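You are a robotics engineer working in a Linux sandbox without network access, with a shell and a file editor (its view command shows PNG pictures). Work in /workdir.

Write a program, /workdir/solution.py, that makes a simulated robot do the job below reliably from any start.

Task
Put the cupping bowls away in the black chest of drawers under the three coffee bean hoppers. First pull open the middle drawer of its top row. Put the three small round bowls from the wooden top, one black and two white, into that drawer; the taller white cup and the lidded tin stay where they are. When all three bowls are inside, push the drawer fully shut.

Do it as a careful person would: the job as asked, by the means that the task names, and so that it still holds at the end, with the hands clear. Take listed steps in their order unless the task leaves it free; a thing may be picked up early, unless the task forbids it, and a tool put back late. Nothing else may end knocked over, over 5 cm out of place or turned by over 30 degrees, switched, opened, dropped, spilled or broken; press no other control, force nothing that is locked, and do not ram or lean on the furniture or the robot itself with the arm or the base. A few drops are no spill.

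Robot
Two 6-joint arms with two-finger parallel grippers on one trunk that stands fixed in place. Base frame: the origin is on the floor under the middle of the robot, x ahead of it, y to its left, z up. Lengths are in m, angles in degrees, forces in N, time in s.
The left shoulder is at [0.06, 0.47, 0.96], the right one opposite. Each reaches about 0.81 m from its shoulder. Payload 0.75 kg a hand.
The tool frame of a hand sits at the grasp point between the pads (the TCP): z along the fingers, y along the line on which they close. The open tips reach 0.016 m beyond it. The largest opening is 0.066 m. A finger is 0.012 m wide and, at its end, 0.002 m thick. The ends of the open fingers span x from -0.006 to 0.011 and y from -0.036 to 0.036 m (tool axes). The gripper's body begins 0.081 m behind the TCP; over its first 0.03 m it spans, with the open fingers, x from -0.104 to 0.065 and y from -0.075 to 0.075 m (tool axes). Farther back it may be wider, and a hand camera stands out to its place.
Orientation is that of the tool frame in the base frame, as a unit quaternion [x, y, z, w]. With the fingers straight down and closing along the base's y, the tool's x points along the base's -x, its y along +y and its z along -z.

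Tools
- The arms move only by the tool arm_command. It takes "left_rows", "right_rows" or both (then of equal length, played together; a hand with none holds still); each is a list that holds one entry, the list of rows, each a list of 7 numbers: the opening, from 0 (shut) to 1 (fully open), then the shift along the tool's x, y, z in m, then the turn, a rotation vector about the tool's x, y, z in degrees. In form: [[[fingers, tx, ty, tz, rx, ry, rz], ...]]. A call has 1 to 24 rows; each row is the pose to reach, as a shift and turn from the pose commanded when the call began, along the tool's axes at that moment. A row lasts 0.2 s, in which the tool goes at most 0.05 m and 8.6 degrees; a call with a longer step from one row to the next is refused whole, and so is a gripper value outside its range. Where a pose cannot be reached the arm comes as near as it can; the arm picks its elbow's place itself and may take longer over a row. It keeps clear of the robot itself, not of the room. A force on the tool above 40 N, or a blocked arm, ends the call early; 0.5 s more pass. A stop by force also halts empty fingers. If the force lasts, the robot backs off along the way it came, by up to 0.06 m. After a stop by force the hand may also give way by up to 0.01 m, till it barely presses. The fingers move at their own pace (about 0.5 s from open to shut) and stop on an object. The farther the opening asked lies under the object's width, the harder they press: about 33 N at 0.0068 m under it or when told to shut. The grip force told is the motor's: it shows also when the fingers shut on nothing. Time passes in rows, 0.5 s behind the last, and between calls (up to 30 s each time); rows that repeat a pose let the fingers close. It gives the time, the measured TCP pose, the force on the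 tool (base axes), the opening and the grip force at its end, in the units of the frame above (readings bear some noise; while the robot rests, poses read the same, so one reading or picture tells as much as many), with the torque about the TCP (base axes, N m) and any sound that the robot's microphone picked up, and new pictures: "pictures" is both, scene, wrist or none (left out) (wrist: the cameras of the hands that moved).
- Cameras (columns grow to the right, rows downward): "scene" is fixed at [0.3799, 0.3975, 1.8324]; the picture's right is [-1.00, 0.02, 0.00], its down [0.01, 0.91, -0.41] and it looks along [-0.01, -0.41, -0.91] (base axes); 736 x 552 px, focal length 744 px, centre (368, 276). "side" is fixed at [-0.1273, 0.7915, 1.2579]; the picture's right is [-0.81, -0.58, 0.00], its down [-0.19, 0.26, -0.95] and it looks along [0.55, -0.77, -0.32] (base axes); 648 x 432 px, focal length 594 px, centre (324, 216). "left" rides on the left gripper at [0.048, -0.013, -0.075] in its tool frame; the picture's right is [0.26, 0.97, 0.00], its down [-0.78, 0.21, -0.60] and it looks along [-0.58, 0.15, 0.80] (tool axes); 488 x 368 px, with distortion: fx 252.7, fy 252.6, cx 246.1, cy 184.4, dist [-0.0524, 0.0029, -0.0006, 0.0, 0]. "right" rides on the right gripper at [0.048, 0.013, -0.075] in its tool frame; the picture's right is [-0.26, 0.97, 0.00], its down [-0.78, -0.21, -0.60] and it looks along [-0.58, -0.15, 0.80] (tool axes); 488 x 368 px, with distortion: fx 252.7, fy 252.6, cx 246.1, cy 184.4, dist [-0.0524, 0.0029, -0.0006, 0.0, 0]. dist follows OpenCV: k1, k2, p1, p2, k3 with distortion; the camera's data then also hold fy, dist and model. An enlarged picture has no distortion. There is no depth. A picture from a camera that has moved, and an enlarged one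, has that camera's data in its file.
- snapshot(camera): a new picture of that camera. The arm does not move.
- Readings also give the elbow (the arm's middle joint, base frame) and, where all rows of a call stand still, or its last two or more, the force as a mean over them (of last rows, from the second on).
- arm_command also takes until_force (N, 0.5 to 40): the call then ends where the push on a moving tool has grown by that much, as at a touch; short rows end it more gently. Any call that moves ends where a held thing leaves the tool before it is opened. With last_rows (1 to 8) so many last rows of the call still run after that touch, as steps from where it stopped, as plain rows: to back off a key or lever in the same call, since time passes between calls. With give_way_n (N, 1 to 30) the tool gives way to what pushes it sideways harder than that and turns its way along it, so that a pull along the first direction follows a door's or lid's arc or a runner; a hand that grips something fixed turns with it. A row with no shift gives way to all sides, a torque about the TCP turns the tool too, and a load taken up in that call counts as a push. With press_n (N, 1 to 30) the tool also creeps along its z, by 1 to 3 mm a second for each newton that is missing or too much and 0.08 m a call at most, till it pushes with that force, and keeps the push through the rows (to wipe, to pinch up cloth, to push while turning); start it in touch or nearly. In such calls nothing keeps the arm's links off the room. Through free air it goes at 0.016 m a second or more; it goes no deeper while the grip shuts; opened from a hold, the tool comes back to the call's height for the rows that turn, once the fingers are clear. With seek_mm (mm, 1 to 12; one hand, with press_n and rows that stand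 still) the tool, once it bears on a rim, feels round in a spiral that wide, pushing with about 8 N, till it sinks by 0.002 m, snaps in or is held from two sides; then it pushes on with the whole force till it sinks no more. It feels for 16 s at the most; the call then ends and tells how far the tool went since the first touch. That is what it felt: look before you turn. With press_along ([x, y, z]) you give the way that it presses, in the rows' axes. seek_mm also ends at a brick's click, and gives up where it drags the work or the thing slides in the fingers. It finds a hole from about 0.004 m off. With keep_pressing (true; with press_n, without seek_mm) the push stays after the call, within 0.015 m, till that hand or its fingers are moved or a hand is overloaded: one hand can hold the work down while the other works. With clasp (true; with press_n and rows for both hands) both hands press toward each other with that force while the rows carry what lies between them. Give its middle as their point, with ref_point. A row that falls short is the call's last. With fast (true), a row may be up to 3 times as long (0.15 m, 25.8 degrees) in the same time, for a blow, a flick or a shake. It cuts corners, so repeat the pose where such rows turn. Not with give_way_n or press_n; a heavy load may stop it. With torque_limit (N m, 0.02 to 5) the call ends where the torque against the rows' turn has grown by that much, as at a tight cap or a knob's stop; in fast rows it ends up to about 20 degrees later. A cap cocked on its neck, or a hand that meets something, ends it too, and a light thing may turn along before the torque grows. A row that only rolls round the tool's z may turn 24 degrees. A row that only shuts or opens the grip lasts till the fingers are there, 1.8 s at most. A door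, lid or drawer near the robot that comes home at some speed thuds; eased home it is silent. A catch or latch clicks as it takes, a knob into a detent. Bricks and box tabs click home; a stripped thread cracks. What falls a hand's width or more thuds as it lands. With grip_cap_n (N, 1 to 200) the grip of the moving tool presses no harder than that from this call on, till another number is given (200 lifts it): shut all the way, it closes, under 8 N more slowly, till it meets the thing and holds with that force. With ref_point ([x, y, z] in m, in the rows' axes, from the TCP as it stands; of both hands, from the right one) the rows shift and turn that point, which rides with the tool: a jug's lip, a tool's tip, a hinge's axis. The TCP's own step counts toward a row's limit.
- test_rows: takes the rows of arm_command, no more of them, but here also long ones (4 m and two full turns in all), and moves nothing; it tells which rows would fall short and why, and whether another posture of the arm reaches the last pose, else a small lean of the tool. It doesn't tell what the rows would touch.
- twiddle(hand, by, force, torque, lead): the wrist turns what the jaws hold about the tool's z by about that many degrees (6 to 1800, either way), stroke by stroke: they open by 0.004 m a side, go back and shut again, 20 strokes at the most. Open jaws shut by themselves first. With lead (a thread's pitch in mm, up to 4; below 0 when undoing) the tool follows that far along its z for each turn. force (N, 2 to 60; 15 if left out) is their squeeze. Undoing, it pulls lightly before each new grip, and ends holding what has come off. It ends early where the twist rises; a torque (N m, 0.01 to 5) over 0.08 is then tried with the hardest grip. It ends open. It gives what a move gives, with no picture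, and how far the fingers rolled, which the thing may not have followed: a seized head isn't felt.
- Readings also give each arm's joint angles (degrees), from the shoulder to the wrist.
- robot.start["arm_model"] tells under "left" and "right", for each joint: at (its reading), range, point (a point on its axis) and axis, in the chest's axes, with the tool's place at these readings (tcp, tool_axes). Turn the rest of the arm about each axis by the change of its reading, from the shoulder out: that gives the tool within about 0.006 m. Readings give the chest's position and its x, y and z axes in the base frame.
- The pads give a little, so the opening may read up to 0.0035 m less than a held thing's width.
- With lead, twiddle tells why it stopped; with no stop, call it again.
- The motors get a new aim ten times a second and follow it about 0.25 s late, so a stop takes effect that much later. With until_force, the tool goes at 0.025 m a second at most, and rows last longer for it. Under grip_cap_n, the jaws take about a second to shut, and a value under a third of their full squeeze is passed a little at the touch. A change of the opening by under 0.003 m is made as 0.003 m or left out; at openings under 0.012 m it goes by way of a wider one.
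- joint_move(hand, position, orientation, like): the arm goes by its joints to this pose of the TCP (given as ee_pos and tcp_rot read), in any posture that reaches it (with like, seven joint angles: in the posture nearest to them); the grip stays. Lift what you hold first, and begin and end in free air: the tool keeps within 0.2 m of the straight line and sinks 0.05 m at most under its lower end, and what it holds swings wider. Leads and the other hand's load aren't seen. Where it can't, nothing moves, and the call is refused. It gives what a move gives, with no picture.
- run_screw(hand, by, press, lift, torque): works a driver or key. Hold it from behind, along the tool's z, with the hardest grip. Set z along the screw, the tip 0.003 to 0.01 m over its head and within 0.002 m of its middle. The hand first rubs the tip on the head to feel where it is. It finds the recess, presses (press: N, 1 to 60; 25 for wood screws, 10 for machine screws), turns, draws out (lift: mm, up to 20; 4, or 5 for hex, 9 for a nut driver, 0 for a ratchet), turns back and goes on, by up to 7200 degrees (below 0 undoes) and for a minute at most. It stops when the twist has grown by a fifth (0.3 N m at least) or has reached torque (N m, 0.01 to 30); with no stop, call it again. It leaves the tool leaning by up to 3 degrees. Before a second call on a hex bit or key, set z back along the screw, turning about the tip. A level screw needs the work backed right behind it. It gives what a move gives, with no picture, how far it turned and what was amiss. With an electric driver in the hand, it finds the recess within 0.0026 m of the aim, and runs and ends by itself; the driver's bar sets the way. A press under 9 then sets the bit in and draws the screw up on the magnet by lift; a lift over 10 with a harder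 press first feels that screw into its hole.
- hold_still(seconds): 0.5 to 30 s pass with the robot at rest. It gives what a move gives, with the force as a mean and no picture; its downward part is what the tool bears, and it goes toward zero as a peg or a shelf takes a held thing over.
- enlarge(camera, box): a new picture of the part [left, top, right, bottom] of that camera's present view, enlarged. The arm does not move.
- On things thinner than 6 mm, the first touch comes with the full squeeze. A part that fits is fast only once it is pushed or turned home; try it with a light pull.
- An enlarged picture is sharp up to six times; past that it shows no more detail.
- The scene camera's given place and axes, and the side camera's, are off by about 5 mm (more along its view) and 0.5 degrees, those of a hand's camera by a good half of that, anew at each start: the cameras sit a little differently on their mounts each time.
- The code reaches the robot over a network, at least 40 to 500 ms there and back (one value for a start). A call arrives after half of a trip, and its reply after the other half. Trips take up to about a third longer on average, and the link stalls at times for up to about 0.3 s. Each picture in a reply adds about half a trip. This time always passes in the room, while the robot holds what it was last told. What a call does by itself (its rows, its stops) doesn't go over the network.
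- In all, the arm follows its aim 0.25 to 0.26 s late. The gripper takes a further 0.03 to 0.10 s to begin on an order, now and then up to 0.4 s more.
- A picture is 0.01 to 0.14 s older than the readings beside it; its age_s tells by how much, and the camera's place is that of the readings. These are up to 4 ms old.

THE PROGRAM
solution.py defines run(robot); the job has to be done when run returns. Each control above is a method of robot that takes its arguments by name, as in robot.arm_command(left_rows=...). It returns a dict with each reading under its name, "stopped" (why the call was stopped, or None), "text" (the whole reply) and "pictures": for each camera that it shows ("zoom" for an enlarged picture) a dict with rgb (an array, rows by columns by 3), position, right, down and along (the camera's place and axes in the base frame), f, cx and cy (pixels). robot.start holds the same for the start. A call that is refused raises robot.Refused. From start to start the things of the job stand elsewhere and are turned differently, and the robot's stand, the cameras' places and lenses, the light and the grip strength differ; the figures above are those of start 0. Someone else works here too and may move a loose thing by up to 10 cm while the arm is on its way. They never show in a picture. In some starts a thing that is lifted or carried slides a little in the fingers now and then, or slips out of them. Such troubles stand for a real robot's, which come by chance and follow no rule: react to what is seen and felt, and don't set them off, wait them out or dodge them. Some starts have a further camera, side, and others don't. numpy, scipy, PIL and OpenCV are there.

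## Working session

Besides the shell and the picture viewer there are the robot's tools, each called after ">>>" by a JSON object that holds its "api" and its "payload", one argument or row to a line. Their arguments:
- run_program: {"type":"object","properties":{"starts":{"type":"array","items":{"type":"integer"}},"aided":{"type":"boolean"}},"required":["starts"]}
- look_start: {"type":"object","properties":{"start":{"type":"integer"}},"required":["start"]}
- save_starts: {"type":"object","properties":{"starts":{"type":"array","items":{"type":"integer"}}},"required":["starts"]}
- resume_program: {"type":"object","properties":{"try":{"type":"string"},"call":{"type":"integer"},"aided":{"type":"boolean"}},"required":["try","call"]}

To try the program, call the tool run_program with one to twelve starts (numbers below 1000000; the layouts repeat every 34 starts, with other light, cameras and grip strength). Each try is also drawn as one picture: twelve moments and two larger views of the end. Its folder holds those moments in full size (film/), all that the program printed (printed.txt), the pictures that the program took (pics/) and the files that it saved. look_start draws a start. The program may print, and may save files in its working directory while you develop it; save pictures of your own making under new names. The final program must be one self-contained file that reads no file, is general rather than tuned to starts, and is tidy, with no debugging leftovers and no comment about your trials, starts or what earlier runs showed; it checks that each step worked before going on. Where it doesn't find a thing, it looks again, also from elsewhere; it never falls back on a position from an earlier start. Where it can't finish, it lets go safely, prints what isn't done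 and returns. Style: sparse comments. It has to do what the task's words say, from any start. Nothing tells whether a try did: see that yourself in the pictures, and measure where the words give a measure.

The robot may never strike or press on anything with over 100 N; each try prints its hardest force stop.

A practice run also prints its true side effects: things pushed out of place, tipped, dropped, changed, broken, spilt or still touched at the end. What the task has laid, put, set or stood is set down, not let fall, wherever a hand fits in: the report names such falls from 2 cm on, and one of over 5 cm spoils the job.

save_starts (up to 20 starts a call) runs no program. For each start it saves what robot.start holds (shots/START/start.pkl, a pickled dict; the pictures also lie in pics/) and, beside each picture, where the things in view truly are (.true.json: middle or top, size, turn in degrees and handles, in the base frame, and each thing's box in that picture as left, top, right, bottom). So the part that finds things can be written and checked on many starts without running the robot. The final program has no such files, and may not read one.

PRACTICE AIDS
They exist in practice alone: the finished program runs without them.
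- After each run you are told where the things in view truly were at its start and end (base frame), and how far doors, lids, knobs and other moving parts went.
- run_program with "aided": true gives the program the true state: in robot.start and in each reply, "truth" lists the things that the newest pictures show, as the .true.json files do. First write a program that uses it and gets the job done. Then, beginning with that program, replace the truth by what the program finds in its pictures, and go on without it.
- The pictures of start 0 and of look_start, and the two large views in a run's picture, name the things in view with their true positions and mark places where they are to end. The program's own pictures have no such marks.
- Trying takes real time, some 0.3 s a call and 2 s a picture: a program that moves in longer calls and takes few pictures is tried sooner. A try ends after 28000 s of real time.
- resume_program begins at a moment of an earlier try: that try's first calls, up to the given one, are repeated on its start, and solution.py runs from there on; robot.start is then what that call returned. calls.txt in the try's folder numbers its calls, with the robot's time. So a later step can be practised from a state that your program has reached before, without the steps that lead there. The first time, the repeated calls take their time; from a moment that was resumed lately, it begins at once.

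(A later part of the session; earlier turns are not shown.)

```bash
cd /workdir && cat src/plan.py src/debug.py
```

```text
# ---------------------------------------------------------------- planning

LEAN, PINCH_R, PINCH_DEPTH = rad(11), 0.043, 0.003
WIDE, AJAR, LIFT = 0.6, 0.3, 0.025
TILTS = rad(np.arange(-48, 49, 8))
Plan = namedtuple("Plan", "worth gap path detail")


class Grip:
    """A bowl pinched at its rim: the side of the jaws it hangs on, and the hand's tilt and lean when it is level."""

    def __init__(self, side, tilt, lean=None, p=None):
        self.side, self.tilt, self.lean = side, tilt, side * LEAN if lean is None else lean
        self.R = np.swapaxes(attitude(0, self.lean, tilt), -1, -2)
        self.p = self.R @ [0, side * PINCH_R, PINCH_DEPTH] if p is None else p
        self.points = placed(BOWL, self.p, self.R)


class Arm:
    """Joint readings of one arm against the true poses of its hand in the furniture frame."""

    def __init__(self, hand, belief):
        self.hand, self.belief, self.shoulder, self.body = hand, belief, SHOULDER[hand], body(hand)

    def pose(self, q):
        place = self.belief.place
        p, R = forward(self.shoulder, q + self.belief.offsets(self.hand))[:2]
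        return place.local(p), place.R.T @ R

    def joints(self, p, R):
        place = self.belief.place
        return inverse(self.shoulder, place.base(p), place.R @ R) - self.belief.offsets(self.hand)

    def skeleton(self, q):
        joints = forward(self.shoulder, q + self.belief.offsets(self.hand))[2:]
        return [self.belief.place.local(x) for x in (self.shoulder + 0 * joints[0], *joints)]

    def shape(self, opening):
        return np.vstack([self.body, fingers(opening)])

    def clearance(self, room, q, points, pose=None):
        p, R = pose or self.pose(q)
        shoulder, elbow, wrist = self.skeleton(q)
        t = np.linspace(0, 1, 9)[:, None]
        links = elbow[..., None, :] + np.concatenate([t * (wrist - elbow)[..., None, :],
                                                      t[2::2] * 0.55 * (shoulder - elbow)[..., None, :]], -2)
        ends = placed(np.array([(-0.11, 0, -0.115), (-0.07, 0, -0.14), (0, 0.07, -0.09), (0, -0.07, -0.09)]), p, R)
        return np.minimum.reduce([room.distance(placed(points, p, R)).min(-1), room.distance(links).min(-1) - 0.025,
                                  segment_distance(ends, elbow, wrist).min(-1) - 0.035,
                                  segment_distance(ends, shoulder, elbow).min(-1) - 0.06])

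    def judge(self, room, p, R, points):
        """Clearance at each pose, with the joints' room to move counted as a distance too."""
        q = self.joints(p, R)
        gap = np.minimum(self.clearance(room, q, points, (p, R)), 0.012 + 0.15 * joint_room(q))
        return np.where(joint_room(q) < 0, np.minimum(gap, 0.3 * joint_room(q)), gap), q


def soft_min(gaps, softness=0.004):
    least = gaps.min(-1)
    return least - softness * np.log(np.exp((least[..., None] - gaps) / softness).sum(-1))


def jumps(q):
    return np.maximum(np.abs(np.diff(q, axis=-2)).max((-1, -2)) - 0.7, 0) * 0.1


def between(keys, counts):
    parts = [keys[..., :1, :]]
    for k, count in enumerate(counts):
        t = np.arange(1, count + 1)[:, None] / count
        parts.append(keys[..., k:k + 1, :] * (1 - t) + keys[..., k + 1:k + 2, :] * t)
    return np.concatenate(parts, -2)


class Search:
    """Differential evolution over build(parameters) -> worth, gap, joint path.

    The parameters from index calm on begin near the middle of their range."""
    SIZE = 70

    def __init__(self, build, bounds, rng, calm=None, seed=None):
        self.build, self.rng = build, rng
        self.low, self.high = np.array(bounds, float).T
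        herd = rng.uniform(-1, 1, (6 * self.SIZE, len(bounds)))
        if calm is not None:
            herd[:, calm:] *= rng.uniform(0, 0.6, (len(herd), 1))
        herd = (self.low + self.high) / 2 + herd * (self.high - self.low) / 2
        if seed is not None:
            near = rng.normal(0, 0.05, (self.SIZE, len(bounds))) * np.linspace(0, 1, self.SIZE)[:, None] ** 0.5
            herd[:self.SIZE] = np.clip(seed + near * (self.high - self.low), self.low, self.high)
        values = np.concatenate([build(part)[0] for part in np.split(herd, 6)])
        best = np.argsort(-values)[:self.SIZE]
        self.herd, self.values = herd[best], values[best]

    def run(self, rounds):
        herd, values, rng, size = self.herd, self.values, self.rng, self.SIZE
        for _ in range(rounds):
            leaders = herd[np.argsort(-values)[rng.integers(size // 5, size=size)]]
            a, b = herd[rng.integers(size, size=(2, size))]
            trial = herd + rng.uniform(0.3, 0.9, (size, 1)) * (leaders - herd + a - b)
            trial = np.clip(np.where(rng.random(herd.shape) < 0.85, trial, herd), self.low, self.high)
            tried = self.build(trial)[0]
            better = tried > values
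            herd[better], values[better] = trial[better], tried[better]
        best = herd[np.argmax(values)].copy()
        worth, gap, path = self.build(best[None])
        return Plan(float(worth[0]), float(gap[0]), path[0], best)


def best_of(plans):
    return max(plans, key=lambda plan: plan.worth)


def race(searches, rounds=(20, 25, 45)):
    """Runs the searches side by side, dropping the worse half at each stage."""
    for count in rounds:
        ranked = sorted(((search.run(count), search) for search in searches), key=lambda pair: -pair[0].worth)
        searches = [search for _, search in ranked[:(len(ranked) + 1) // 2]]
    return ranked[0][0]


def both_ways(limit):
    return -limit, limit


def pick_poses(at, side, yaw, lean, tilt):
    """The hand on its way to the rim, on it, and lifted."""
    yaw, lean, tilt = np.broadcast_arrays(yaw, lean, tilt)
    R = attitude(yaw, side * (LEAN + lean), tilt)
    p = np.r_[at, TOP_Z + BOWL_H - PINCH_DEPTH] - side * PINCH_R * rot(2, yaw)[..., 1]
    back = unit(UP - R[..., 2])
    return np.stack([p + 0.065 * back, p + 0.033 * back, p, p + LIFT * UP], -2), R[..., None, :, :]


def pick_choices(arm, room, at, side, tilts=TILTS):
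    """The best way to the rim for each tilt; the room must not hold this bowl."""
    tilt, yaw, lean = np.meshgrid(tilts, rad(np.arange(0, 360, 9)), rad([-14, -7, 0, 7, 14]), indexing="ij")
    tilt, yaw, lean = (x.reshape(len(tilts), -1) for x in (tilt, yaw, lean))
    p, R = pick_poses(at, side, yaw, lean, tilt)
    R = np.broadcast_to(R, p.shape + (3,))
    q = arm.joints(p, R)
    gap = 0.3 * joint_room(q).min(-1)
    usable = gap > 0
    gap[usable] = arm.judge(room, p[usable], R[usable], arm.shape(WIDE))[0].min(-1)
    worth = np.minimum(gap, 0.024) + 0.05 * gap - 0.08 * lean ** 2 - 0.004 * tilt ** 2 - jumps(q)
    return [Plan(worth[k, n], gap[k, n], q[k, n], (side, yaw[k, n], lean[k, n], tilt[k, n]))
            for k, n in enumerate(worth.argmax(1))]


CORNERS = np.array([(-0.092, 0.057), (-0.092, -0.057)])


def spare_room(at, stowed, to_come):
    """The gap that a bowl at this place leaves to the places where later bowls go in easily."""
    if to_come == 0:
        return np.full(len(at), 0.05)
    if to_come == 2:
        return norm(at[:, None] - CORNERS).min(-1) - 2 * BOWL_R
    easy = level_grid(-0.094, -0.05, -0.058, 0.06, 0, 0.0145).reshape(-1, 3)[:, :2]
    gaps = norm(at[:, None] - easy) - 0.008
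    for other in stowed:
        gaps = np.minimum(gaps, norm(easy - other) + 0.006)
    return gaps.max(-1) - 2 * BOWL_R


def resting(at, level, grip, R):
    """Where the TCP is when the held bowl, in that attitude, touches down with its foot at the given place."""
    foot = (R @ (grip.p - BOWL_H * grip.R[..., 2])[..., None])[..., 0]
    lowest = (grip.points * R[..., None, 2, :]).sum(-1).min(-1)
    return np.c_[at - foot[:, :2], level - lowest]


def stow_search(arm, room, stowed, to_come, rng, side, yaws, picks=None, grip=None, seed=None, half=0):
    """A way out of the drawer from the floor up, for a held bowl or together with the grip to take."""
    shape, ajar = arm.shape(0.08), fingers(AJAR, FINGER[FINGER[:, 2] > -0.03])

    def build(x):
        side, at, yaw, tilt, tip, aside, first_turn, rise, leave = np.split(x, [1, 3, 4, 5, 7, 9, 12, 18], axis=1)
        held = grip or Grip(side[0, 0], tilt[:, 0])
        angles = np.c_[yaw, held.lean + tip[:, 0], held.tilt + tip[:, 1]]
        first = np.c_[resting(at, FLOOR_Z, held, attitude(*angles.T)), angles]
        second = first + np.c_[(rot(2, yaw[:, 0])[:, :2, :2] @ aside[..., None])[..., 0], 0 * yaw + 0.024, first_turn]
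        third = second + rise
        last = third + np.insert(leave, 2, TOP_Z + BOWL_H + 0.015 - third[:, 2], axis=1)
        keys = np.stack([first, second, third, last], 1)
        way = between(keys, (2, 5, 5))
        p, R = way[..., :3], attitude(*np.moveaxis(way[..., 3:], -1, 0))
        hand, q = arm.judge(room, p, R, shape)
        gaps = np.c_[hand, room.distance(placed(held.points[..., None, :, :], p, R)).min(-1) + 0.005,
                     room.distance(placed(ajar, p[:, :3], R[:, :3])).min(-1) + 0.007,
                     room.distance(np.c_[at, 0 * yaw + FLOOR_Z + BOWL_H - 0.01]) - BOWL_R + 0.005,
                     spare_room(at, stowed, to_come) + 0.004]
        if picks:
            gaps = np.c_[gaps, np.interp(held.tilt, TILTS, [pick.worth for pick in picks]) - 0.002]
        strain = 0.03 * (tip ** 2).sum(1) + 0.004 * (np.diff(keys[..., 3:], axis=1) ** 2).sum((1, 2))
        return soft_min(gaps) - strain - jumps(q), gaps.min(1), q

    bounds = [(side, side), (-0.105, 0.05), (-0.068 * (half <= 0), 0.068 * (half >= 0)), yaws, TILTS[[0, -1]]]
    bounds += map(both_ways, [0.36, 0.25, 0.025, 0.006, 0.2, 0.15, 0.2, 0.07, 0.05])
    bounds += [(0.03, 0.09), *map(both_ways, [0.8, 0.3, 0.4, 0.05, 0.06, 0.6, 0.35, 0.35])]
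    return Search(build, bounds, rng, calm=5, seed=seed)


QUARTERS = [(yaw - 0.9, yaw + 0.9) for yaw in rad([45, 135, 225, 315])]


def stow_plan(arm, room, stowed, to_come, rng, picks=None, grip=None, half=0):
    sides = [grip.side] if grip else [1, -1]
    return race([stow_search(arm, room, stowed, to_come, rng, side, yaws, picks and picks[side], grip, half=half)
                 for side in sides for yaws in QUARTERS])


def route(arm, room, start, goal, opening, rng, grip=None):
    """A short way with room to spare; a held bowl stays level, low, and over the top or the drawer."""
    points = arm.shape(opening) if grip is None else np.vstack([arm.shape(opening), grip.points])
    count = int(np.clip(np.abs(goal - start).max() / 0.2, 4, 9))
    thirds = np.linspace(start, goal, 4)

    def build(x):
        q = between(thirds + np.pad(x.reshape(-1, 2, 6), ((0, 0), (1, 1), (0, 0))), [count] * 3)
        p, R = arm.pose(q)
        gaps = np.minimum(arm.clearance(room, q, points, (p, R)), 0.03 + 0.2 * joint_room(q))
        toll = 1 + (np.maximum(0.045 - gaps, 0) / 0.012) ** 3
        if grip:
            u, v, z = np.moveaxis(p + R @ grip.p, -1, 0)
            off = np.minimum(np.maximum(0.025 - u, np.abs(v) - 0.43), np.maximum(-0.12 - u, np.abs(v) - 0.08))
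            slant = np.arccos(np.clip(R[..., 2, :] @ grip.R[:, 2], -1, 1))
            toll += (np.maximum(off, 0) / 0.012) ** 2 + (slant / 0.2) ** 4 + (np.maximum(z - 0.99, 0) / 0.03) ** 2
        steps = norm(np.diff(p, axis=1)) + 0.06 * norm(np.diff(q, axis=1))
        return -(steps * (toll[:, 1:] + toll[:, :-1])).sum(1), gaps.min(1), q

    needed = min(0.012, arm.clearance(room, thirds[::3], points).min() - 0.004)
    for scale in (0.5, 0.9, 1.3):
        bounds = [both_ways(scale * limit) for limit in (0.7, 0.8, 0.9, 1.2, 0.9, 1.2) * 2]
        path = resample(Search(build, bounds, rng, calm=0, seed=np.zeros(12)).run(int(70 * scale)).path, 0.012)
        if arm.clearance(room, path, points).min() > needed and joint_room(path).min() > min(
                joint_room(thirds).min(), 0) - 0.08:
            return path
    return None


def viewpoint(arm, lens, room, start, targets, weights, boxes, rng):
    """Joints near the present ones at which the hand's camera sees the targets from above."""
    points = arm.shape(1.0)

    def build(q):
        p, R = arm.pose(q)
        eye = (p + R @ lens.p)[:, None]
        seen = lens.shows(lens.project((targets - p[:, None]) @ R)) & ~hidden(eye, targets, boxes)
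        steep = np.clip((unit(eye - targets)[..., 2] - 0.25) / 0.45, 0, 1)
        near = np.clip(np.minimum(norm(eye - targets) / 0.15, 0.35 / norm(eye - targets)), 0, 1)
        aimed = (unit(targets - eye) * (R @ lens.R[:, 2])[:, None]).sum(-1).mean(1)
        gap = arm.clearance(room, q, points, (p, R))
        worth = (seen * steep * near) @ weights / weights.sum() + 0.1 * aimed - 0.02 * ((q - start) ** 2).sum(1)
        return worth - 40 * np.maximum(0.033 - gap, 0) - 3 * np.maximum(0.95 - p[:, 2], 0), gap, q

    return race([Search(build, np.c_[Q_LOW + 0.12, Q_HIGH - 0.12], rng) for _ in range(3)], (20, 30))


def stroke_worth(arm, room, drawer, p, R, pulled, opening, gain):
    """Rates a hand that works on the moving drawer, which only the ends of its fingers may touch."""
    points = arm.shape(opening)
    gaps, q = arm.judge(room, p, R, points)
    riding = placed(points[points[:, 2] < -0.025], p + pulled[..., None] * [1, 0, 0], R)
    gaps = np.minimum(gaps, drawer.distance(riding).min(-1) + 0.003)
    worth = gain + 0.5 * np.minimum(gaps, 0.022).mean(1) + 2 * np.minimum(gaps.min(1) - 0.007, 0)
    return worth + 0.2 * np.minimum(gaps.min(1), 0.02) - jumps(q), gaps.min(1), q


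def pull_plan(arm, room, drawer, pulled, rng):
    """Way in, grip on the handle's bar, pull as far as the arm has room, and way out."""
    along = np.r_[0, 0, np.linspace(0, 1, 9), 1]
    back = np.r_[0.09, 0.04, np.zeros(9), 0.032]

    def build(x):
        side, v, dip, swing, more_dip, more_swing, reach = np.split(x, 7, axis=1)
        R = rot(1, -dip - more_dip * along) @ attitude(side * np.pi / 2, 0, side * (swing + more_swing * along))
        out = pulled + reach * along
        p = np.stack(np.broadcast_arrays(-out, v, HANDLE_Z), -1) - back[:, None] * R[..., 2]
        strain = 0.03 * (dip - 1.05) ** 2 + 0.008 * swing ** 2 + 0.008 * more_dip ** 2 + 0.04 * more_swing ** 2 + v ** 2
        return stroke_worth(arm, room, drawer, p, R, np.minimum(out, TRAVEL), WIDE, (0.4 * reach - strain)[:, 0])

    bounds = [(-0.025, 0.025), (0.85, 1.3), (-0.6, 0.6), (-0.6, 0.2), (-0.3, 0.3), (0.0, TRAVEL + 0.012 - pulled)]
    return race([Search(build, [(side, side), *bounds], rng) for side in (1, -1)], (25, 25))


def shove_plan(arm, room, drawer, pulled, way, rng):
    """A stroke with the shut fingers: inward on the front (way 1), or outward on the wall behind it (way -1)."""
    along = np.r_[0, 0, np.linspace(0, 1, 9), 1, 1]
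    off, back = np.r_[0.014, 0.014, np.zeros(9), 0.02, 0.03], np.r_[0.055, np.zeros(11), 0.055] + 0.016
    face, edge, left = (PANEL[0], PANEL[5], pulled) if way > 0 else (INSIDE[0], INSIDE[5], TRAVEL - pulled)
    ends = fingers(0, FINGER[FINGER[:, 2] > -0.03]) - [0, 0, 0.016]

    def build(x):
        first, change, (v, z, reach) = x[:, None, :3], x[:, None, 3:6], np.split(x[:, 6:], 3, axis=1)
        roll, dip, swing = np.moveaxis(first + change * along[:, None], -1, 0)
        R = rot(1, -way * dip) @ rot(0, swing) @ attitude(roll, 0, 0)
        ahead, _, above = np.moveaxis(ends @ np.swapaxes(R, -1, -2), -1, 0)
        touch = (way * ahead - np.maximum(z[..., None] + above - edge, 0)).max(-1)
        out = pulled - way * reach * along
        p = np.stack(np.broadcast_arrays(face - out - way * (off + touch), v, z), -1) - back[:, None] * R[..., 2]
        strain = 0.002 * (change[:, 0] ** 2).sum(1) + 0.004 * (swing ** 2).mean(1) + 0.3 * v[:, 0] ** 2
        return stroke_worth(arm, room, drawer, p, R, out, 0.0,
                            0.07 * reach[:, 0] - strain - 0.01 * np.maximum(0.5 - dip, 0).mean(1))

    bounds = [(0.0, 1.4), (-0.8, 0.8), (-0.9, 0.9), (-0.7, 0.9), (-0.6, 0.6), (-0.08, 0.08),
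              (0.826, 0.84) if way > 0 else (0.815, 0.828), (min(0.05, left), left)]
    return race([Search(build, [rolls, *bounds], rng) for rolls in QUARTERS], (20, 25, 25))


SPOTS = [np.array([0.058, v]) for v in np.arange(-0.34, 0.13, 0.045)]


def relay_hop(tables, final):
    """The first move on the best way from place 0 to a place where the last grip is good.

    tables[hand] holds the worth of each grip at each place; gives the worth, the hand, the place and the grip."""
    onward, best = np.r_[-1, final[1:]], (-1.0,)
    for _ in range(3):
        further = onward.copy()
        for hand, table in tables.items():
            move, rest = np.minimum(table[:, None], table[None]), onward[None, :, None]
            worth = np.minimum(move, rest) + 0.1 * np.minimum(np.maximum(move, rest), 0.024) - 0.004
            best = max(best, (worth[0].max(), hand, *np.unravel_index(np.argmax(worth[0]), worth[0].shape)))
            further[1:] = np.maximum(further[1:], worth[1:].max((1, 2)))
        onward = further
    return best


import pickle as _pk, time as _tm, functools as _ft, traceback as _tb
np.set_printoptions(linewidth=220, suppress=True, precision=3)
_LOG, _T = [], {'t': 0}
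def _r(x, k=1e3): return np.round(np.asarray(x, float) * k).astype(int).tolist()
def _say(*a): print('%6.1f' % _T['t'], *a, flush=True)
def _wrap(cls, name, after=None, before=None):
    f = getattr(cls, name) if cls else globals()[name]
    def g(*a, **k):
        if before: before(*a, **k)
        r = f(*a, **k)
        if after: after(r, *a, **k)
        return r
    setattr(cls, name, g) if cls else globals().__setitem__(name, g)
def _read(_, s, reply): _T['t'] = reply['t']; s.force = reply[s.hand + '_force']; s.reply = reply
_wrap(Limb, 'read', _read)
def _follow(r, s, path, pace, free=True):
    p, R = s.pose(s.q); P, Q = s.pose(np.array(path[-1]))
    _say('   mv', s.hand[0], 'at', _r(p), 'err', _r(p - P), _r(turn_of(R @ Q.T), 57.3), 'F', _r(s.belief.place.R.T @ s.force, 1), 'w', _r(s.width), 'lead', _r(s.aim - s.q, 573), r or '')
_wrap(Limb, 'follow', _follow)
_wrap(Limb, 'jaws', lambda r, s, o: _say('   jaws', o, 'w', round(s.width, 4)))
def _send(r, s, aims):
    if len(aims) == 2 and (aims[0] != aims[1]).any(): _say('   nudge at', _r(s.pose(s.q)[0], 1e4), 'aim', _r(s.pose(s.aim)[0], 1e4), 'F', _r(s.belief.place.R.T @ s.force, 1), r or '')
    if 'sound' in s.reply or 'heard' in s.reply['text']: _say('   SOUND', [l for l in s.reply['text'].split('\n') if 'sound' in l or 'heard' in l])
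_wrap(Limb, 'send', _send)
def _look(v, s, limb=None, pulls=None, slide=0):
    m = v.match
    _say('  look', len(_LOG), limb.hand if limb else 'scene', 'sc', round(m.score), round(float(m.share), 2), 'chg', _r(m.change[:3]), _r(m.change[3:6], 573), 'pulled', _r(s.pulled), 'place', _r(s.belief.place.origin[:2]), round(np.degrees(s.belief.place.yaw), 1), 'off', _r(s.belief.offsets(limb.hand), 573) if limb else '')
    d = dict(v.__dict__); d['image'] = cv2.imencode('.jpg', np.clip(v.image - 14, 0, 255).astype(np.uint8), [1, 97])[1]; d['clear'] = np.packbits(v.clear); d['match'] = tuple(m)
    _LOG.append(dict(view=d, hand=limb and limb.hand, q=limb and limb.q, pose=limb and limb.pose(limb.q), width=limb and limb.width, grip=limb and limb.grip and dict(limb.grip.__dict__), pulled=s.pulled, bowls=list(s.bowls or []), stowed=list(s.stowed), tin=s.tin, place=(*s.belief.place.origin[:2], s.belief.place.yaw), step=_T.get('step')))
_wrap(Job, 'look', _look)
for _n in 'survey inspect_drawer park pull_handle shove measure_drawer order_front relay take set_down stow recover'.split():
    def _b(s, *a, n=_n, **k):
        _T['step'] = n; _say(n.upper(), *[x.hand if isinstance(x, Limb) else x for x in a if isinstance(x, (Limb, int, float))])
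    _wrap(Job, _n, before=_b)
_wrap(Job, 'survey', lambda r, s, l: _say(' bowls', _r(s.bowls), 'tin', _r(s.tin), 'base', _r([s.belief.place.base(np.r_[b, 0])[:2] for b in s.bowls])))
_wrap(Job, 'inspect_drawer', lambda r, s, e: _say(' stowed', _r(s.stowed), 'expected', _r(e)))
_wrap(None, 'rounds_in', lambda r, *a: _say('    rounds', [(round(x.score, 2), _r(x.at)) for x in r]))
def _near(r, s, at, reach):
    if reach > .01: _say('    near', round(r[0], 2), _r(r[1]), 'moved', _r(r[1] - at), 'shown', round(float(s.shown[s.cell(r[1])]), 2))
_wrap(Rims, 'near', _near)
_wrap(Job, 'check_grip', lambda m, s, l, v: _say('    grip sc', round(m.score), round(float(m.share), 2), 'tilt', _r(l.grip.tilt, 57.3), 'lean', _r(l.grip.lean, 57.3), 'centre', _r(l.grip.p @ l.grip.R)))
def _plan(name):
    def f(p, *a, **k): _say('  plan', name, 'w', _r(p.worth), 'gap', _r(p.gap), np.round(p.detail[:9], 2).tolist())
    return f
for _n in 'stow_plan pull_plan shove_plan viewpoint'.split(): _wrap(None, _n, _plan(_n))
_wrap(None, 'relay_hop', lambda r, *a: _say('  hop', r))
def _route(r, arm, room, start, goal, opening, rng, grip=None):
    pts = arm.shape(opening) if grip is None else np.vstack([arm.shape(opening), grip.points])
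    _say('   route', 'ends', _r(arm.clearance(room, np.array([start, goal]), pts)), 'none' if r is None else ('gap', _r(arm.clearance(room, r, pts).min()), 'len', _r(norm(np.diff(arm.pose(r)[0], axis=0)).sum())), _r(goal, 57.3))
_wrap(None, 'route', _route)
_run = run
def run(robot):
    t = _tm.process_time()
    try: _run(robot)
    except Exception: print(_tb.format_exc())
    _pk.dump(_LOG, open('log.pkl', 'wb'))
    print('\n' * 40 + 'cpu', round(_tm.process_time() - t), 'looks', len(_LOG))
```

```bash
cd /workdir && cat src/vision.py
```

```text
# ---------------------------------------------------------------- pictures

class View:
    """A picture and the place of its camera."""

    def __init__(self, picture):
        self.p = np.array(picture["position"], float)
        self.R = Rotation.from_matrix(np.array([picture[k] for k in ("right", "down", "along")]).T).as_matrix()
        self.focal = np.array([picture["f"], picture.get("fy", picture["f"])])
        self.centre = np.array([picture["cx"], picture["cy"]]) - 0.5
        self.dist = picture.get("dist", np.zeros(5))
        self.image = cv2.GaussianBlur(picture["rgb"].astype(np.float32) + 14, (0, 0), 0.7)
        self.clear = np.pad(np.ones(np.array(self.image.shape[:2]) - 4, np.uint8), 2)

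    def pixels(self, X):
        z = np.maximum(X[..., 2], 1e-4)
        x, y = X[..., 0] / z, X[..., 1] / z
        k1, k2, p1, p2, k3 = self.dist
        r = np.minimum(x * x + y * y, 4)
        gain = 1 + r * (k1 + r * (k2 + r * k3))
        flat = np.stack([x * gain + 2 * p1 * x * y + p2 * (r + 2 * x * x),
                         y * gain + 2 * p2 * x * y + p1 * (r + 2 * y * y)], -1)
        return np.where((r < 4)[..., None], flat * self.focal + self.centre, -1e4)

    def project(self, points, change=np.zeros(6)):
        return self.pixels((points - self.p - change[:3]) @ (turn(change[3:]) @ self.R))

    def shows(self, pixels):
        at = np.rint(np.clip(pixels, 0, np.array(self.clear.shape[::-1]) - 1)).astype(int)
        return self.clear[at[..., 1], at[..., 0]] > 0

    def colours(self, pixels):
        return cv2.remap(self.image, pixels.astype(np.float32), None, cv2.INTER_LINEAR,
                         borderMode=cv2.BORDER_REPLICATE)

    def cover(self, points):
        X = (points - self.p) @ self.R
        if X[:, 2].max() > 0.02:
            X[:, 2] = np.maximum(X[:, 2], np.maximum(0.55 * norm(X[:, :2]), 0.005))
            hull = cv2.convexHull(self.pixels(X).astype(np.int32))
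            cv2.fillConvexPoly(self.clear, hull, 0)
            cv2.polylines(self.clear, [hull], True, 0, 9)


def hidden(eye, points, boxes):
    pace = (1 / (points - eye + 1e-9)).astype(np.float32)
    blocked = np.zeros(pace.shape[:-1], bool)
    for box in np.reshape(boxes, (-1, 3, 2)) + [0.0012, -0.0012]:
        a, b = ((side - eye).astype(np.float32) * pace for side in box.T)
        enter, leave = np.minimum(a, b).max(-1), np.maximum(a, b).min(-1)
        blocked |= (enter < leave) & (enter < 1) & (leave > 0)
    return blocked


def post_box(centre, radius, z0, z1):
    return centre[0] - radius, centre[0] + radius, centre[1] - radius, centre[1] + radius, z0, z1


def solids(pulled):
    glass = [post_box((0.2, (plate[2] + plate[3]) / 2), 0.068, 1.17, 1.48) for plate in PLATES]
    floor = INSIDE[0] - pulled, FRONT_U, *INSIDE[2:4], FLOOR_Z - WALL, FLOOR_Z
    return [TOP, *carcass_boxes(), *PLATES, *hopper_boxes(), *glass, *drawer_boxes(pulled), floor]


class Edges:
    """Points on edges, their directions, the radius of a bar whose outline they are, and which ride on the drawer."""

    def __init__(self):
        self.rows = np.zeros((0, 8))

    def line(self, a, b, radius=0.0, rides=False):
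        points = resample([a, b], 0.003)[1:-1]
        for r in {radius, -radius}:
            more = np.r_[unit(np.subtract(b, a)), r, rides]
            self.rows = np.vstack([self.rows, np.c_[points, np.tile(more, (len(points), 1))]])

    def outline(self, box, z, sides="flbr", rides=False):
        u0, u1, v0, v1 = box[:4]
        corners = [(u0, v0, z), (u0, v1, z), (u1, v1, z), (u1, v0, z), (u0, v0, z)]
        for k in map("flbr".index, sides):
            self.line(corners[k], corners[k + 1], rides=rides)

    def circle(self, radius, z):
        along = ring(1, 0, 200)[:, [1, 0, 2]] * [-1, 1, 0]
        self.rows = np.vstack([self.rows, np.c_[ring(radius, z, 200), along, np.zeros((200, 2))]])
        return self


def chest_edges(pulled):
    edges = Edges()
    for box in [TOP] + PLATES:
        edges.outline(box, box[5])
        edges.outline(box, box[4])
    for v in (-COLUMN, 0, COLUMN):
        for z in (HANDLE_Z, HANDLE_Z - ROW):
            rides = v == 0 and z == HANDLE_Z
            edges.line((-pulled * rides, v - 0.05, z), (-pulled * rides, v + 0.05, z), 0.005, rides)
    if pulled > 0.03:
        shift = np.array([1, 1, 0, 0, 0, 0]) * pulled
        panel, inside = PANEL - shift, INSIDE - shift
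        edges.outline(panel, panel[5], rides=True)
        edges.outline((panel[1], FRONT_U, inside[2] - WALL, inside[3] + WALL), inside[5], "flr", True)
        edges.outline(inside, inside[5], "lr", True)
        edges.outline(inside, inside[4], "flr", True)
        for v in panel[2:4]:
            for u in panel[:2]:
                edges.line((u, v, panel[4]), (u, v, panel[5]), rides=True)
    return edges


def edge_peaks(view, pixels, normals, reach):
    """Places and strengths of the picture's edges along each normal."""
    line = pixels[:, None] + np.arange(-reach - 2, reach + 3)[:, None] * normals[:, None]
    along = (normals[:, ::-1] * [1, -1])[:, None]
    colour = sum(view.colours(line + k * along) for k in (-3, -1, 1, 3)) / 4
    slope = np.sqrt(((colour[:, 2:] - colour[:, :-2]) ** 2).mean(-1))
    a, b, c = slope[:, :-2], slope[:, 1:-1], slope[:, 2:]
    peak = (b > a) & (b >= c) & view.shows(line[:, 2:-2])
    where = np.arange(-reach, reach + 1) + peak * 0.5 * (a - c) / np.minimum(a - 2 * b + c, -1e-6)
    b = b / colour[:, 2:-2].mean(-1)
    grain = np.percentile(b, 30, axis=1)[:, None]
    return where, peak * np.maximum(b - grain - 0.01, 0) / (b + 0.06)


def best_shift(where, strength, J, spread, rng):
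    """Annealed search for the change that brings most model points onto edges."""
    reach, count = where.shape[1] // 2, len(J)
    grid = np.arange(-reach, reach + 0.1, 0.5, dtype=np.float32)
    gaps = (grid[:, None] - where[:, None, :].astype(np.float32)) ** 2
    prior = np.linalg.inv(spread)
    herd = rng.multivariate_normal(np.zeros(len(spread)), spread, 3000)
    for blur in (4.0, 2.5, 1.3):
        pull = (strength[:, None, :].astype(np.float32) * np.exp(gaps * np.float32(-0.5 / blur ** 2))).max(-1)
        pull[:, [0, -1]] = 0
        stir = np.linalg.inv(4 * prior + 6 * J.T @ J / count / blur ** 2)
        for _ in range(4):
            cells = np.clip(np.rint((herd @ J.T + reach) * 2).astype(int), 0, len(grid) - 1)
            value = 0.35 * pull[np.arange(count), cells].sum(1) - 0.5 * (herd @ prior * herd).sum(1)
            herd = herd[np.argsort(-value)[:80]]
            herd = np.vstack([herd, np.repeat(herd, 10, 0) + rng.multivariate_normal(herd[0] * 0, stir, 800)])
    return herd[0]


Match = namedtuple("Match", "change information score share")


def align(view, edges, boxes, spread, rng):
    """The camera's shift and turn, and the drawer's slide, under which the edges fit the picture."""
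    points, along, radius, rides = np.split(edges.rows, [3, 6, 7], axis=1)
    points = points + radius * unit(np.cross(along, points - view.p))
    prior, change = np.linalg.inv(spread), np.zeros(7)

    def project(x, keep=slice(None), step=0.0):
        return view.project(points[keep] - rides[keep] * [x[6], 0, 0] + step * along[keep], x[:6])

    for reach in (None, 8, 4):
        pixels = project(change)
        keep = view.shows(pixels) & (norm(points - view.p) > 0.03)
        keep[keep] = ~hidden(view.p + change[:3], points[keep], boxes)
        run = np.cumsum(np.minimum(norm(np.diff(pixels, axis=0, prepend=pixels[:1])), 6))
        keep &= np.diff(run // max(6, keep.sum() // 200), prepend=0) > 0
        if keep.sum() < 10:
            return Match(np.zeros(7), np.zeros((7, 7)), 0.0, 0.0)
        pixels = pixels[keep]
        normals = unit(project(change, keep, 1e-3) - pixels)[:, ::-1] * [1, -1]
        J = np.stack([((project(change + 1e-5 * e, keep) - pixels) * normals).sum(1) / 1e-5 for e in np.eye(7)], 1)
        wide = int(np.clip(3 * np.percentile(np.sqrt((J @ spread * J).sum(1)), 80), 8, 50))
        where, strength = edge_peaks(view, pixels, normals, reach or wide)
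        step = np.zeros(7) if reach else best_shift(where, strength, J, spread, rng)
        for _ in range(6):
            gap = where - (J @ step)[:, None]
            pull = strength * np.exp(-0.5 * (gap / 1.3) ** 2)
            nearest = np.arange(len(J)), pull.argmax(1)
            information = 0.5 * J.T @ (J * pull[nearest][:, None])
            step += np.linalg.solve(information + prior,
                                    0.5 * J.T @ (pull * gap)[nearest] - prior @ (change + step))
        change = change + step
    weights = pull[nearest]
    return Match(change, information, (weights - 0.25).sum() - change @ prior @ change, weights.mean())


def level_grid(u0, u1, v0, v1, z, cell):
    return np.stack(np.broadcast_arrays(np.arange(u0, u1, cell)[:, None], np.arange(v0, v1, cell), z), -1)


def slopes(image):
    du, dv = (cv2.Sobel(image, cv2.CV_32F, k, 1 - k) / 4 for k in (0, 1))
    return [(a * b).mean(-1) for a, b in ((du, du), (du, dv), (dv, dv))]


def edge_map(tensor, angle, faint):
    c, s = float(np.cos(angle)), float(np.sin(angle))
    across = np.maximum(c * c * tensor[0] + 2 * c * s * tensor[1] + s * s * tensor[2], 0)
    across, along = np.sqrt(across), np.sqrt(np.maximum(tensor[0] + tensor[2] - across, 0))
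    return cv2.dilate(np.maximum(across - 1.5 * along, 0) / (across + faint), np.ones((3, 3), np.uint8))


def chest_guesses(view):
    """Places where the light wooden top with its darker plates fits a picture whose camera is in the base frame."""
    cell, guesses = 0.006, []
    grid = level_grid(0.0, 1.5, -1.3, 1.3, TOP_Z + 0.005, cell)
    lines = [(0, 1, TOP[0], TOP[2], TOP[3]), (1, 0, TOP[2], *TOP[:2])]
    for u0, _, v0, v1, _, _ in PLATES:
        lines += [(0, -1, u0, v0, v1), (1, -1, v0, u0, 0.24), (1, 1, v1, u0, 0.24)]
    red, green, blue = np.moveaxis(np.log(view.image), -1, 0)
    usual = np.median(green), np.median(red - blue)
    for yaw in rad(np.arange(-80, 81, 2)):
        pixels = view.project(grid @ rot(2, yaw).T)
        red, green, blue = np.moveaxis(cv2.blur(np.log(view.colours(pixels)), (3, 3)), -1, 0)
        shown = cv2.erode(view.shows(pixels).astype(np.float32), np.ones((7, 7), np.uint8))
        wood = np.clip(np.minimum(green - usual[0] + 0.1, 2 * (red - blue - usual[1] + 0.1)) / 0.2, 0, 1)
        hits = {}
        for axis in (0, 1):
            for sign in (1, -1):
                inner, outer = (np.roll([green, red - blue, wood], k * sign, axis + 1) for k in (-2, 2))
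                hits[axis, sign] = np.clip((inner[0] - outer[0]) / 0.3, -1, 1) * inner[2]
            hits[axis, 0] = np.clip(np.abs(inner[1] - outer[1]) / 0.15, 0, 1) * outer[2]
        total = 0
        for axis, sign, at, start, end in lines:
            size, middle = round((end - start) / cell), (start + end) / 2
            sums = cv2.boxFilter((hits[axis, sign] - 0.2) * shown, -1, (1, size) if axis else (size, 1),
                                 normalize=False)
            total = total + np.roll(sums, [-round(x / cell) for x in ((middle, at) if axis else (at, middle))], (0, 1))
        for _ in range(3):
            best = np.unravel_index(np.argmax(total[:-80]), total.shape)
            guesses.append((total[best], Place(*(rot(2, yaw) @ grid[best])[:2], yaw)))
            total[norm(grid - grid[best]) < 0.06] = 0
    kept = []
    for score, place in sorted(guesses, key=lambda guess: -guess[0]):
        if all(norm(place.origin - k.origin) > 0.06 or abs(place.yaw - k.yaw) > 0.15 for _, k in kept):
            kept.append((score, place))
    return kept[:4]


class Rims:
    """How well a level circle at one height fits the picture, for each place of its middle."""
    CELL, COUNT = 0.00125, 48

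    def __init__(self, view, area, z, radii, boxes):
        margin = int(max(radii) / self.CELL) + 2
        grid = level_grid(*(area[:4] + np.array([-1, 1, -1, 1]) * margin * self.CELL), z, self.CELL)
        pixels = view.project(grid)
        image = cv2.GaussianBlur(np.log(view.colours(pixels)), (0, 0), 0.6)
        open_to_eye = ~hidden(view.p, grid[::3, ::3], boxes)
        shown = view.shows(pixels) & open_to_eye.repeat(3, 0).repeat(3, 1)[:grid.shape[0], :grid.shape[1]]
        shown = cv2.erode(shown.astype(np.float32), np.ones((3, 3), np.uint8))
        tensor, hits, seen = slopes(image), 0, 0

        def shifted(values, du=0, dv=0):
            return values[margin + du:len(values) - margin + du, margin + dv:values.shape[1] - margin + dv]

        for angle in np.arange(self.COUNT // 2) * 2 * np.pi / self.COUNT:
            edge = edge_map(tensor, angle, 0.06) * shown
            for radius in np.r_[radii, np.negative(radii)]:
                step = np.rint(radius / self.CELL * np.array([np.cos(angle), np.sin(angle)])).astype(int)
                hits, seen = hits + shifted(edge, *step), seen + shifted(shown, *step)
        self.places, self.shown = shifted(grid)[..., :2], seen / self.COUNT / len(radii)
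        self.score = cv2.GaussianBlur((hits - 0.3 * seen) / self.COUNT / len(radii), (0, 0), 0.8)

    def cell(self, at):
        return np.unravel_index(np.argmin(norm(self.places - at)), self.score.shape)

    def near(self, at, reach):
        score = np.where(norm(self.places - at) < reach, self.score, -1)
        return float(score.max()), self.places[np.unravel_index(np.argmax(score), score.shape)]


Round = namedtuple("Round", "score at")


def rounds_in(maps, least):
    """The circles on which the pictures agree, best first."""
    total = sum(cv2.dilate(rims.score, np.ones((7, 7), np.uint8)) + 0.1 * rims.score for rims in maps)
    places, rounds = maps[0].places, []
    while total.max() > least:
        rough = places[np.unravel_index(np.argmax(total), total.shape)]
        scores, spots = zip(*(rims.near(rough, 0.009) for rims in maps))
        rounds.append(Round(float(total.max()), np.average(spots, 0, np.maximum(scores, 1e-3) ** 2)))
        total[norm(places - rough) < 0.078] = 0
    return rounds


class Belief:
    """Where the chest stands, how far each joint is off its reading and each camera off its mount."""
    PART = {"left": slice(3, 15), "right": slice(15, 27), "scene": slice(27, 39)}
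    ARM = np.r_[rad([1.2, 2.0, 3.0, 3.0, 3.0, 3.5]), [0.003] * 3, rad([0.35] * 3)]
    SCENE = np.r_[[1.0] * 6, 0.008, 0.008, 0.009, rad([0.5] * 3)]
    PLAY = np.r_[[0.0015] * 3, rad([0.3] * 3)]

    def __init__(self, guess, rng):
        self.guess, self.rng, self.sights = guess, rng, []
        self.prior = np.diag(1 / np.r_[0.012, 0.012, rad(1.2), self.ARM, self.ARM, self.SCENE] ** 2)
        usual = rad([0, 15, 90, 0, 75, 0])
        lever = (forward(0, usual + 1e-5 * np.eye(6))[0] - forward(0, usual)[0]) / 1e-5
        for hand in HANDS:
            joints = slice(self.PART[hand].start, self.PART[hand].start + 6)
            self.prior[joints, joints] += lever @ lever.T / 0.007 ** 2
        self.state, self.spread = np.zeros(len(self.prior)), np.linalg.inv(self.prior)

    @property
    def place(self):
        return self.guess.moved(self.state[:3])

    def offsets(self, hand):
        return self.state[self.PART[hand]][:6]

    def camera(self, name, q, given, state):
        p, R = given
        errors = state[self.PART[name]]
        if q is not None:
            (p0, R0), (p1, R1) = (forward(SHOULDER[name], x)[:2] for x in (q, q + errors[:6]))
            p, R = p1 + R1 @ R0.T @ (p - p0), R1 @ R0.T @ R
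        place = self.guess.moved(state[:3])
        return place.local(p + R @ errors[6:9]), place.R.T @ R @ turn(errors[9:])

    def observe(self, view, name, q, pulls, slide=0.002, clutter=()):
        """Learns from the view and moves it into the furniture frame; gives the match and the drawer's opening."""
        given = view.p, view.R
        view.p, view.R = self.camera(name, q, given, self.state)
        poses = [self.camera(name, q, given, self.state + 1e-5 * e) for e in np.eye(len(self.state))]
        A = np.array([np.r_[p - view.p, turn_of(R @ view.R.T)] for p, R in poses]).T / 1e-5
        play = np.diag(self.PLAY ** 2) * (0.05 if q is None else 1)
        spread = np.eye(7) * slide ** 2
        spread[:6, :6] = 2 * (A @ self.spread @ A.T + play)
        match, pulled = max(((align(view, chest_edges(x), solids(x) + list(clutter), spread, self.rng), x)
                             for x in pulls), key=lambda pair: pair[0].score)
        if match.score > 8:
            loose = np.diag(1 / np.r_[[0.1] * 3, [0.5] * 3, slide] ** 2)
            doubt = np.linalg.inv(match.information / 4 + loose)[:6, :6] + play
            self.sights.append((A, A @ self.state + match.change[:6], np.linalg.inv(doubt)))
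            self.refit()
            pulled += match.change[6]
        view.p, view.R = self.camera(name, q, given, self.state)
        return match, pulled

    def refit(self):
        A, seen, sure = map(np.array, zip(*self.sights))
        trust = np.ones(len(A))
        for _ in range(8):
            weighted = np.swapaxes(A, 1, 2) @ sure * trust[:, None, None]
            self.spread = np.linalg.inv(self.prior + (weighted @ A).sum(0))
            self.state = self.spread @ (weighted @ seen[..., None]).sum(0)[:, 0]
            miss = seen - A @ self.state
            trust = 1 / (1 + np.einsum("ki,kij,kj->k", miss, sure, miss) / 15)
```

```bash
cd /workdir && ls runs; cat solution.py | tail -60; cat runs/015*/printed.txt | grep -v '^$' | head -60
```

```text
003_start2
004_start20
005_start17
005_start21
006_start15
007_start21
008_start0
008_start1
008_start2
008_start20
009_start0
012_start2
013_start0
013_start1
013_start29
013_start5
014_start5
015_start5

    def local(self, p):
        return (p - self.origin) @ self.R

    def base(self, p):
        return p @ self.R.T + self.origin

    def moved(self, change):
        return Place(*(self.origin[:2] + change[:2]), self.yaw + change[2])


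def fixed_room(place):
    room = Room()
    for box in [TOP, *carcass_boxes(), *PLATES, *hopper_boxes(), (0.45, 1.0, -2, 2, 0, 2), (-2, 2, 0.64, 1.0, 0, 2)]:
        room.add_box(box)
    for v in (-COLUMN, COLUMN):
        room.add_box(handle_box(v))
    for plate in PLATES:
        room.add_post((0.2, (plate[2] + plate[3]) / 2), 0.08, 1.18, 1.48)
    room.add_post((0.185, 0.345), 0.05, 0.9, 1.0)

    def deck(u, v):
        p = place.base(np.stack(np.broadcast_arrays(u, v, 0.0), -1))
        return Room.rectangle((-0.25, 0.188, -0.613, 0.613), p[..., 0], p[..., 1])

    room.add((-2, 2, -2, 2, 0.77, 0.845), deck)
    room.add_post(place.local(np.array([-0.21, 0.0, 0.0])), 0.04, 0.8, 2.0)
    for hand in HANDS:
        room.add_post(place.local(SHOULDER[hand]), 0.075, 0.8, 0.99)
    return room


def segment_distance(points, a, b):
    d, rel = (b - a)[..., None, :], points - a[..., None, :]
    t = np.clip((rel * d).sum(-1) / (d * d).sum(-1), 0, 1)
    return norm(rel - t[..., None] * d)


def placed(points, p, R):
    return points.astype(np.float32) @ np.swapaxes(R, -1, -2).astype(np.float32) + p[..., None, :].astype(np.float32)

def run(robot):
    np.set_printoptions(linewidth=200,suppress=True,precision=1)
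    r=robot.start;C=rot(2,rad(-45))
    R0=Rotation.from_quat(r['right_tcp_rot']).as_matrix();p0=np.array(r['right_ee_pos']);j0=np.array(r['right_joint angles'])
    S=[p0,R0]
    def go(*keys,**kw):
        rows=[]
        for u,a in keys:
            p=p0+C@[-u/1e3,0,0];R=C@rot(1,rad(-a))@C.T@R0
            rows.append([0,*((p-S[0])@S[1]),*np.degrees(turn_of(S[1].T@R))])
        r=robot.arm_command(right_rows=[rows],**kw);S[:]=p,R
        Rm=Rotation.from_quat(r['right_tcp_rot']).as_matrix()
        print(keys[-1],(np.array(r['right_ee_pos'])-p0)@C*1e3,np.degrees(turn_of(Rm@R0.T))@C,'F',np.array(r['right_force'])@C,'dj',np.array(r['right_joint angles'])-j0,r['right_width'],r['stopped'],r.get('heard'))
        return r['stopped']
    go((10,5),(20,10),(30,15))
    go((40,15),(50,15),(55,15))
    for u in (55,65,72):
        if go((u,15),(u,8),(u,1),(u,-4)):return
        if go((u,3),(u,10),(u,15)):return
(30, 15) [-0.3 -1.3 -0.3] [ -0.4 -14.6  -1.8] F [18.5 -8.8  5.7] dj [ 2.1  7.9  0.  -7.2 -9.  12.1  0. ] 0.0078 None None
(55, 15) [-1.3 -1.3 -0.6] [ -1.1 -15.4  -3.4] F [30.1 -6.9  4.7] dj [  2.4   9.5   0.  -10.2  -7.9  14.2  -2. ] 0.0078 None None
(55, -4) [-50.2   0.4  -1.1] [ 0.2  2.6 -0.3] F [-4.1 14.   1.2] dj [ 4.9  1.2  0.  -3.9  5.6  3.3 -1.3] 0.0076 None None
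(55, 15) [-50.1   0.1  -1.5] [ -0.  -14.3   0.1] F [  8.5 -16.5   7.3] dj [  7.1   9.3   0.  -10.2  -6.6  14.6  -1.2] 0.0073 None None
(65, -4) [-62.5   0.8  -2.5] [0.  2.5 0. ] F [-5.5 16.7 -0.7] dj [ 6.1  1.8  0.  -5.1  6.2  4.2 -1.6] 0.007 None None
(65, 15) [-59.5   0.8  -2.5] [ -0.2 -14.7   0. ] F [  9.4 -15.9   7.3] dj [  8.1  10.2   0.  -11.9  -6.   15.6  -2.1] 0.0065 None None
(72, -4) [-70.    1.1  -4.1] [-0.1  2.6  0.6] F [-5.6 19.9 -0.2] dj [ 6.8  2.2  0.  -5.5  6.6  4.4 -1.9] 0.0065 None None
(72, 15) [-67.5   0.4  -2.7] [ -0.2 -14.2   0.3] F [  8.9 -15.    6.1] dj [  8.8  10.4   0.  -12.5  -5.4  15.8  -2.4] 0.0065 None None
```

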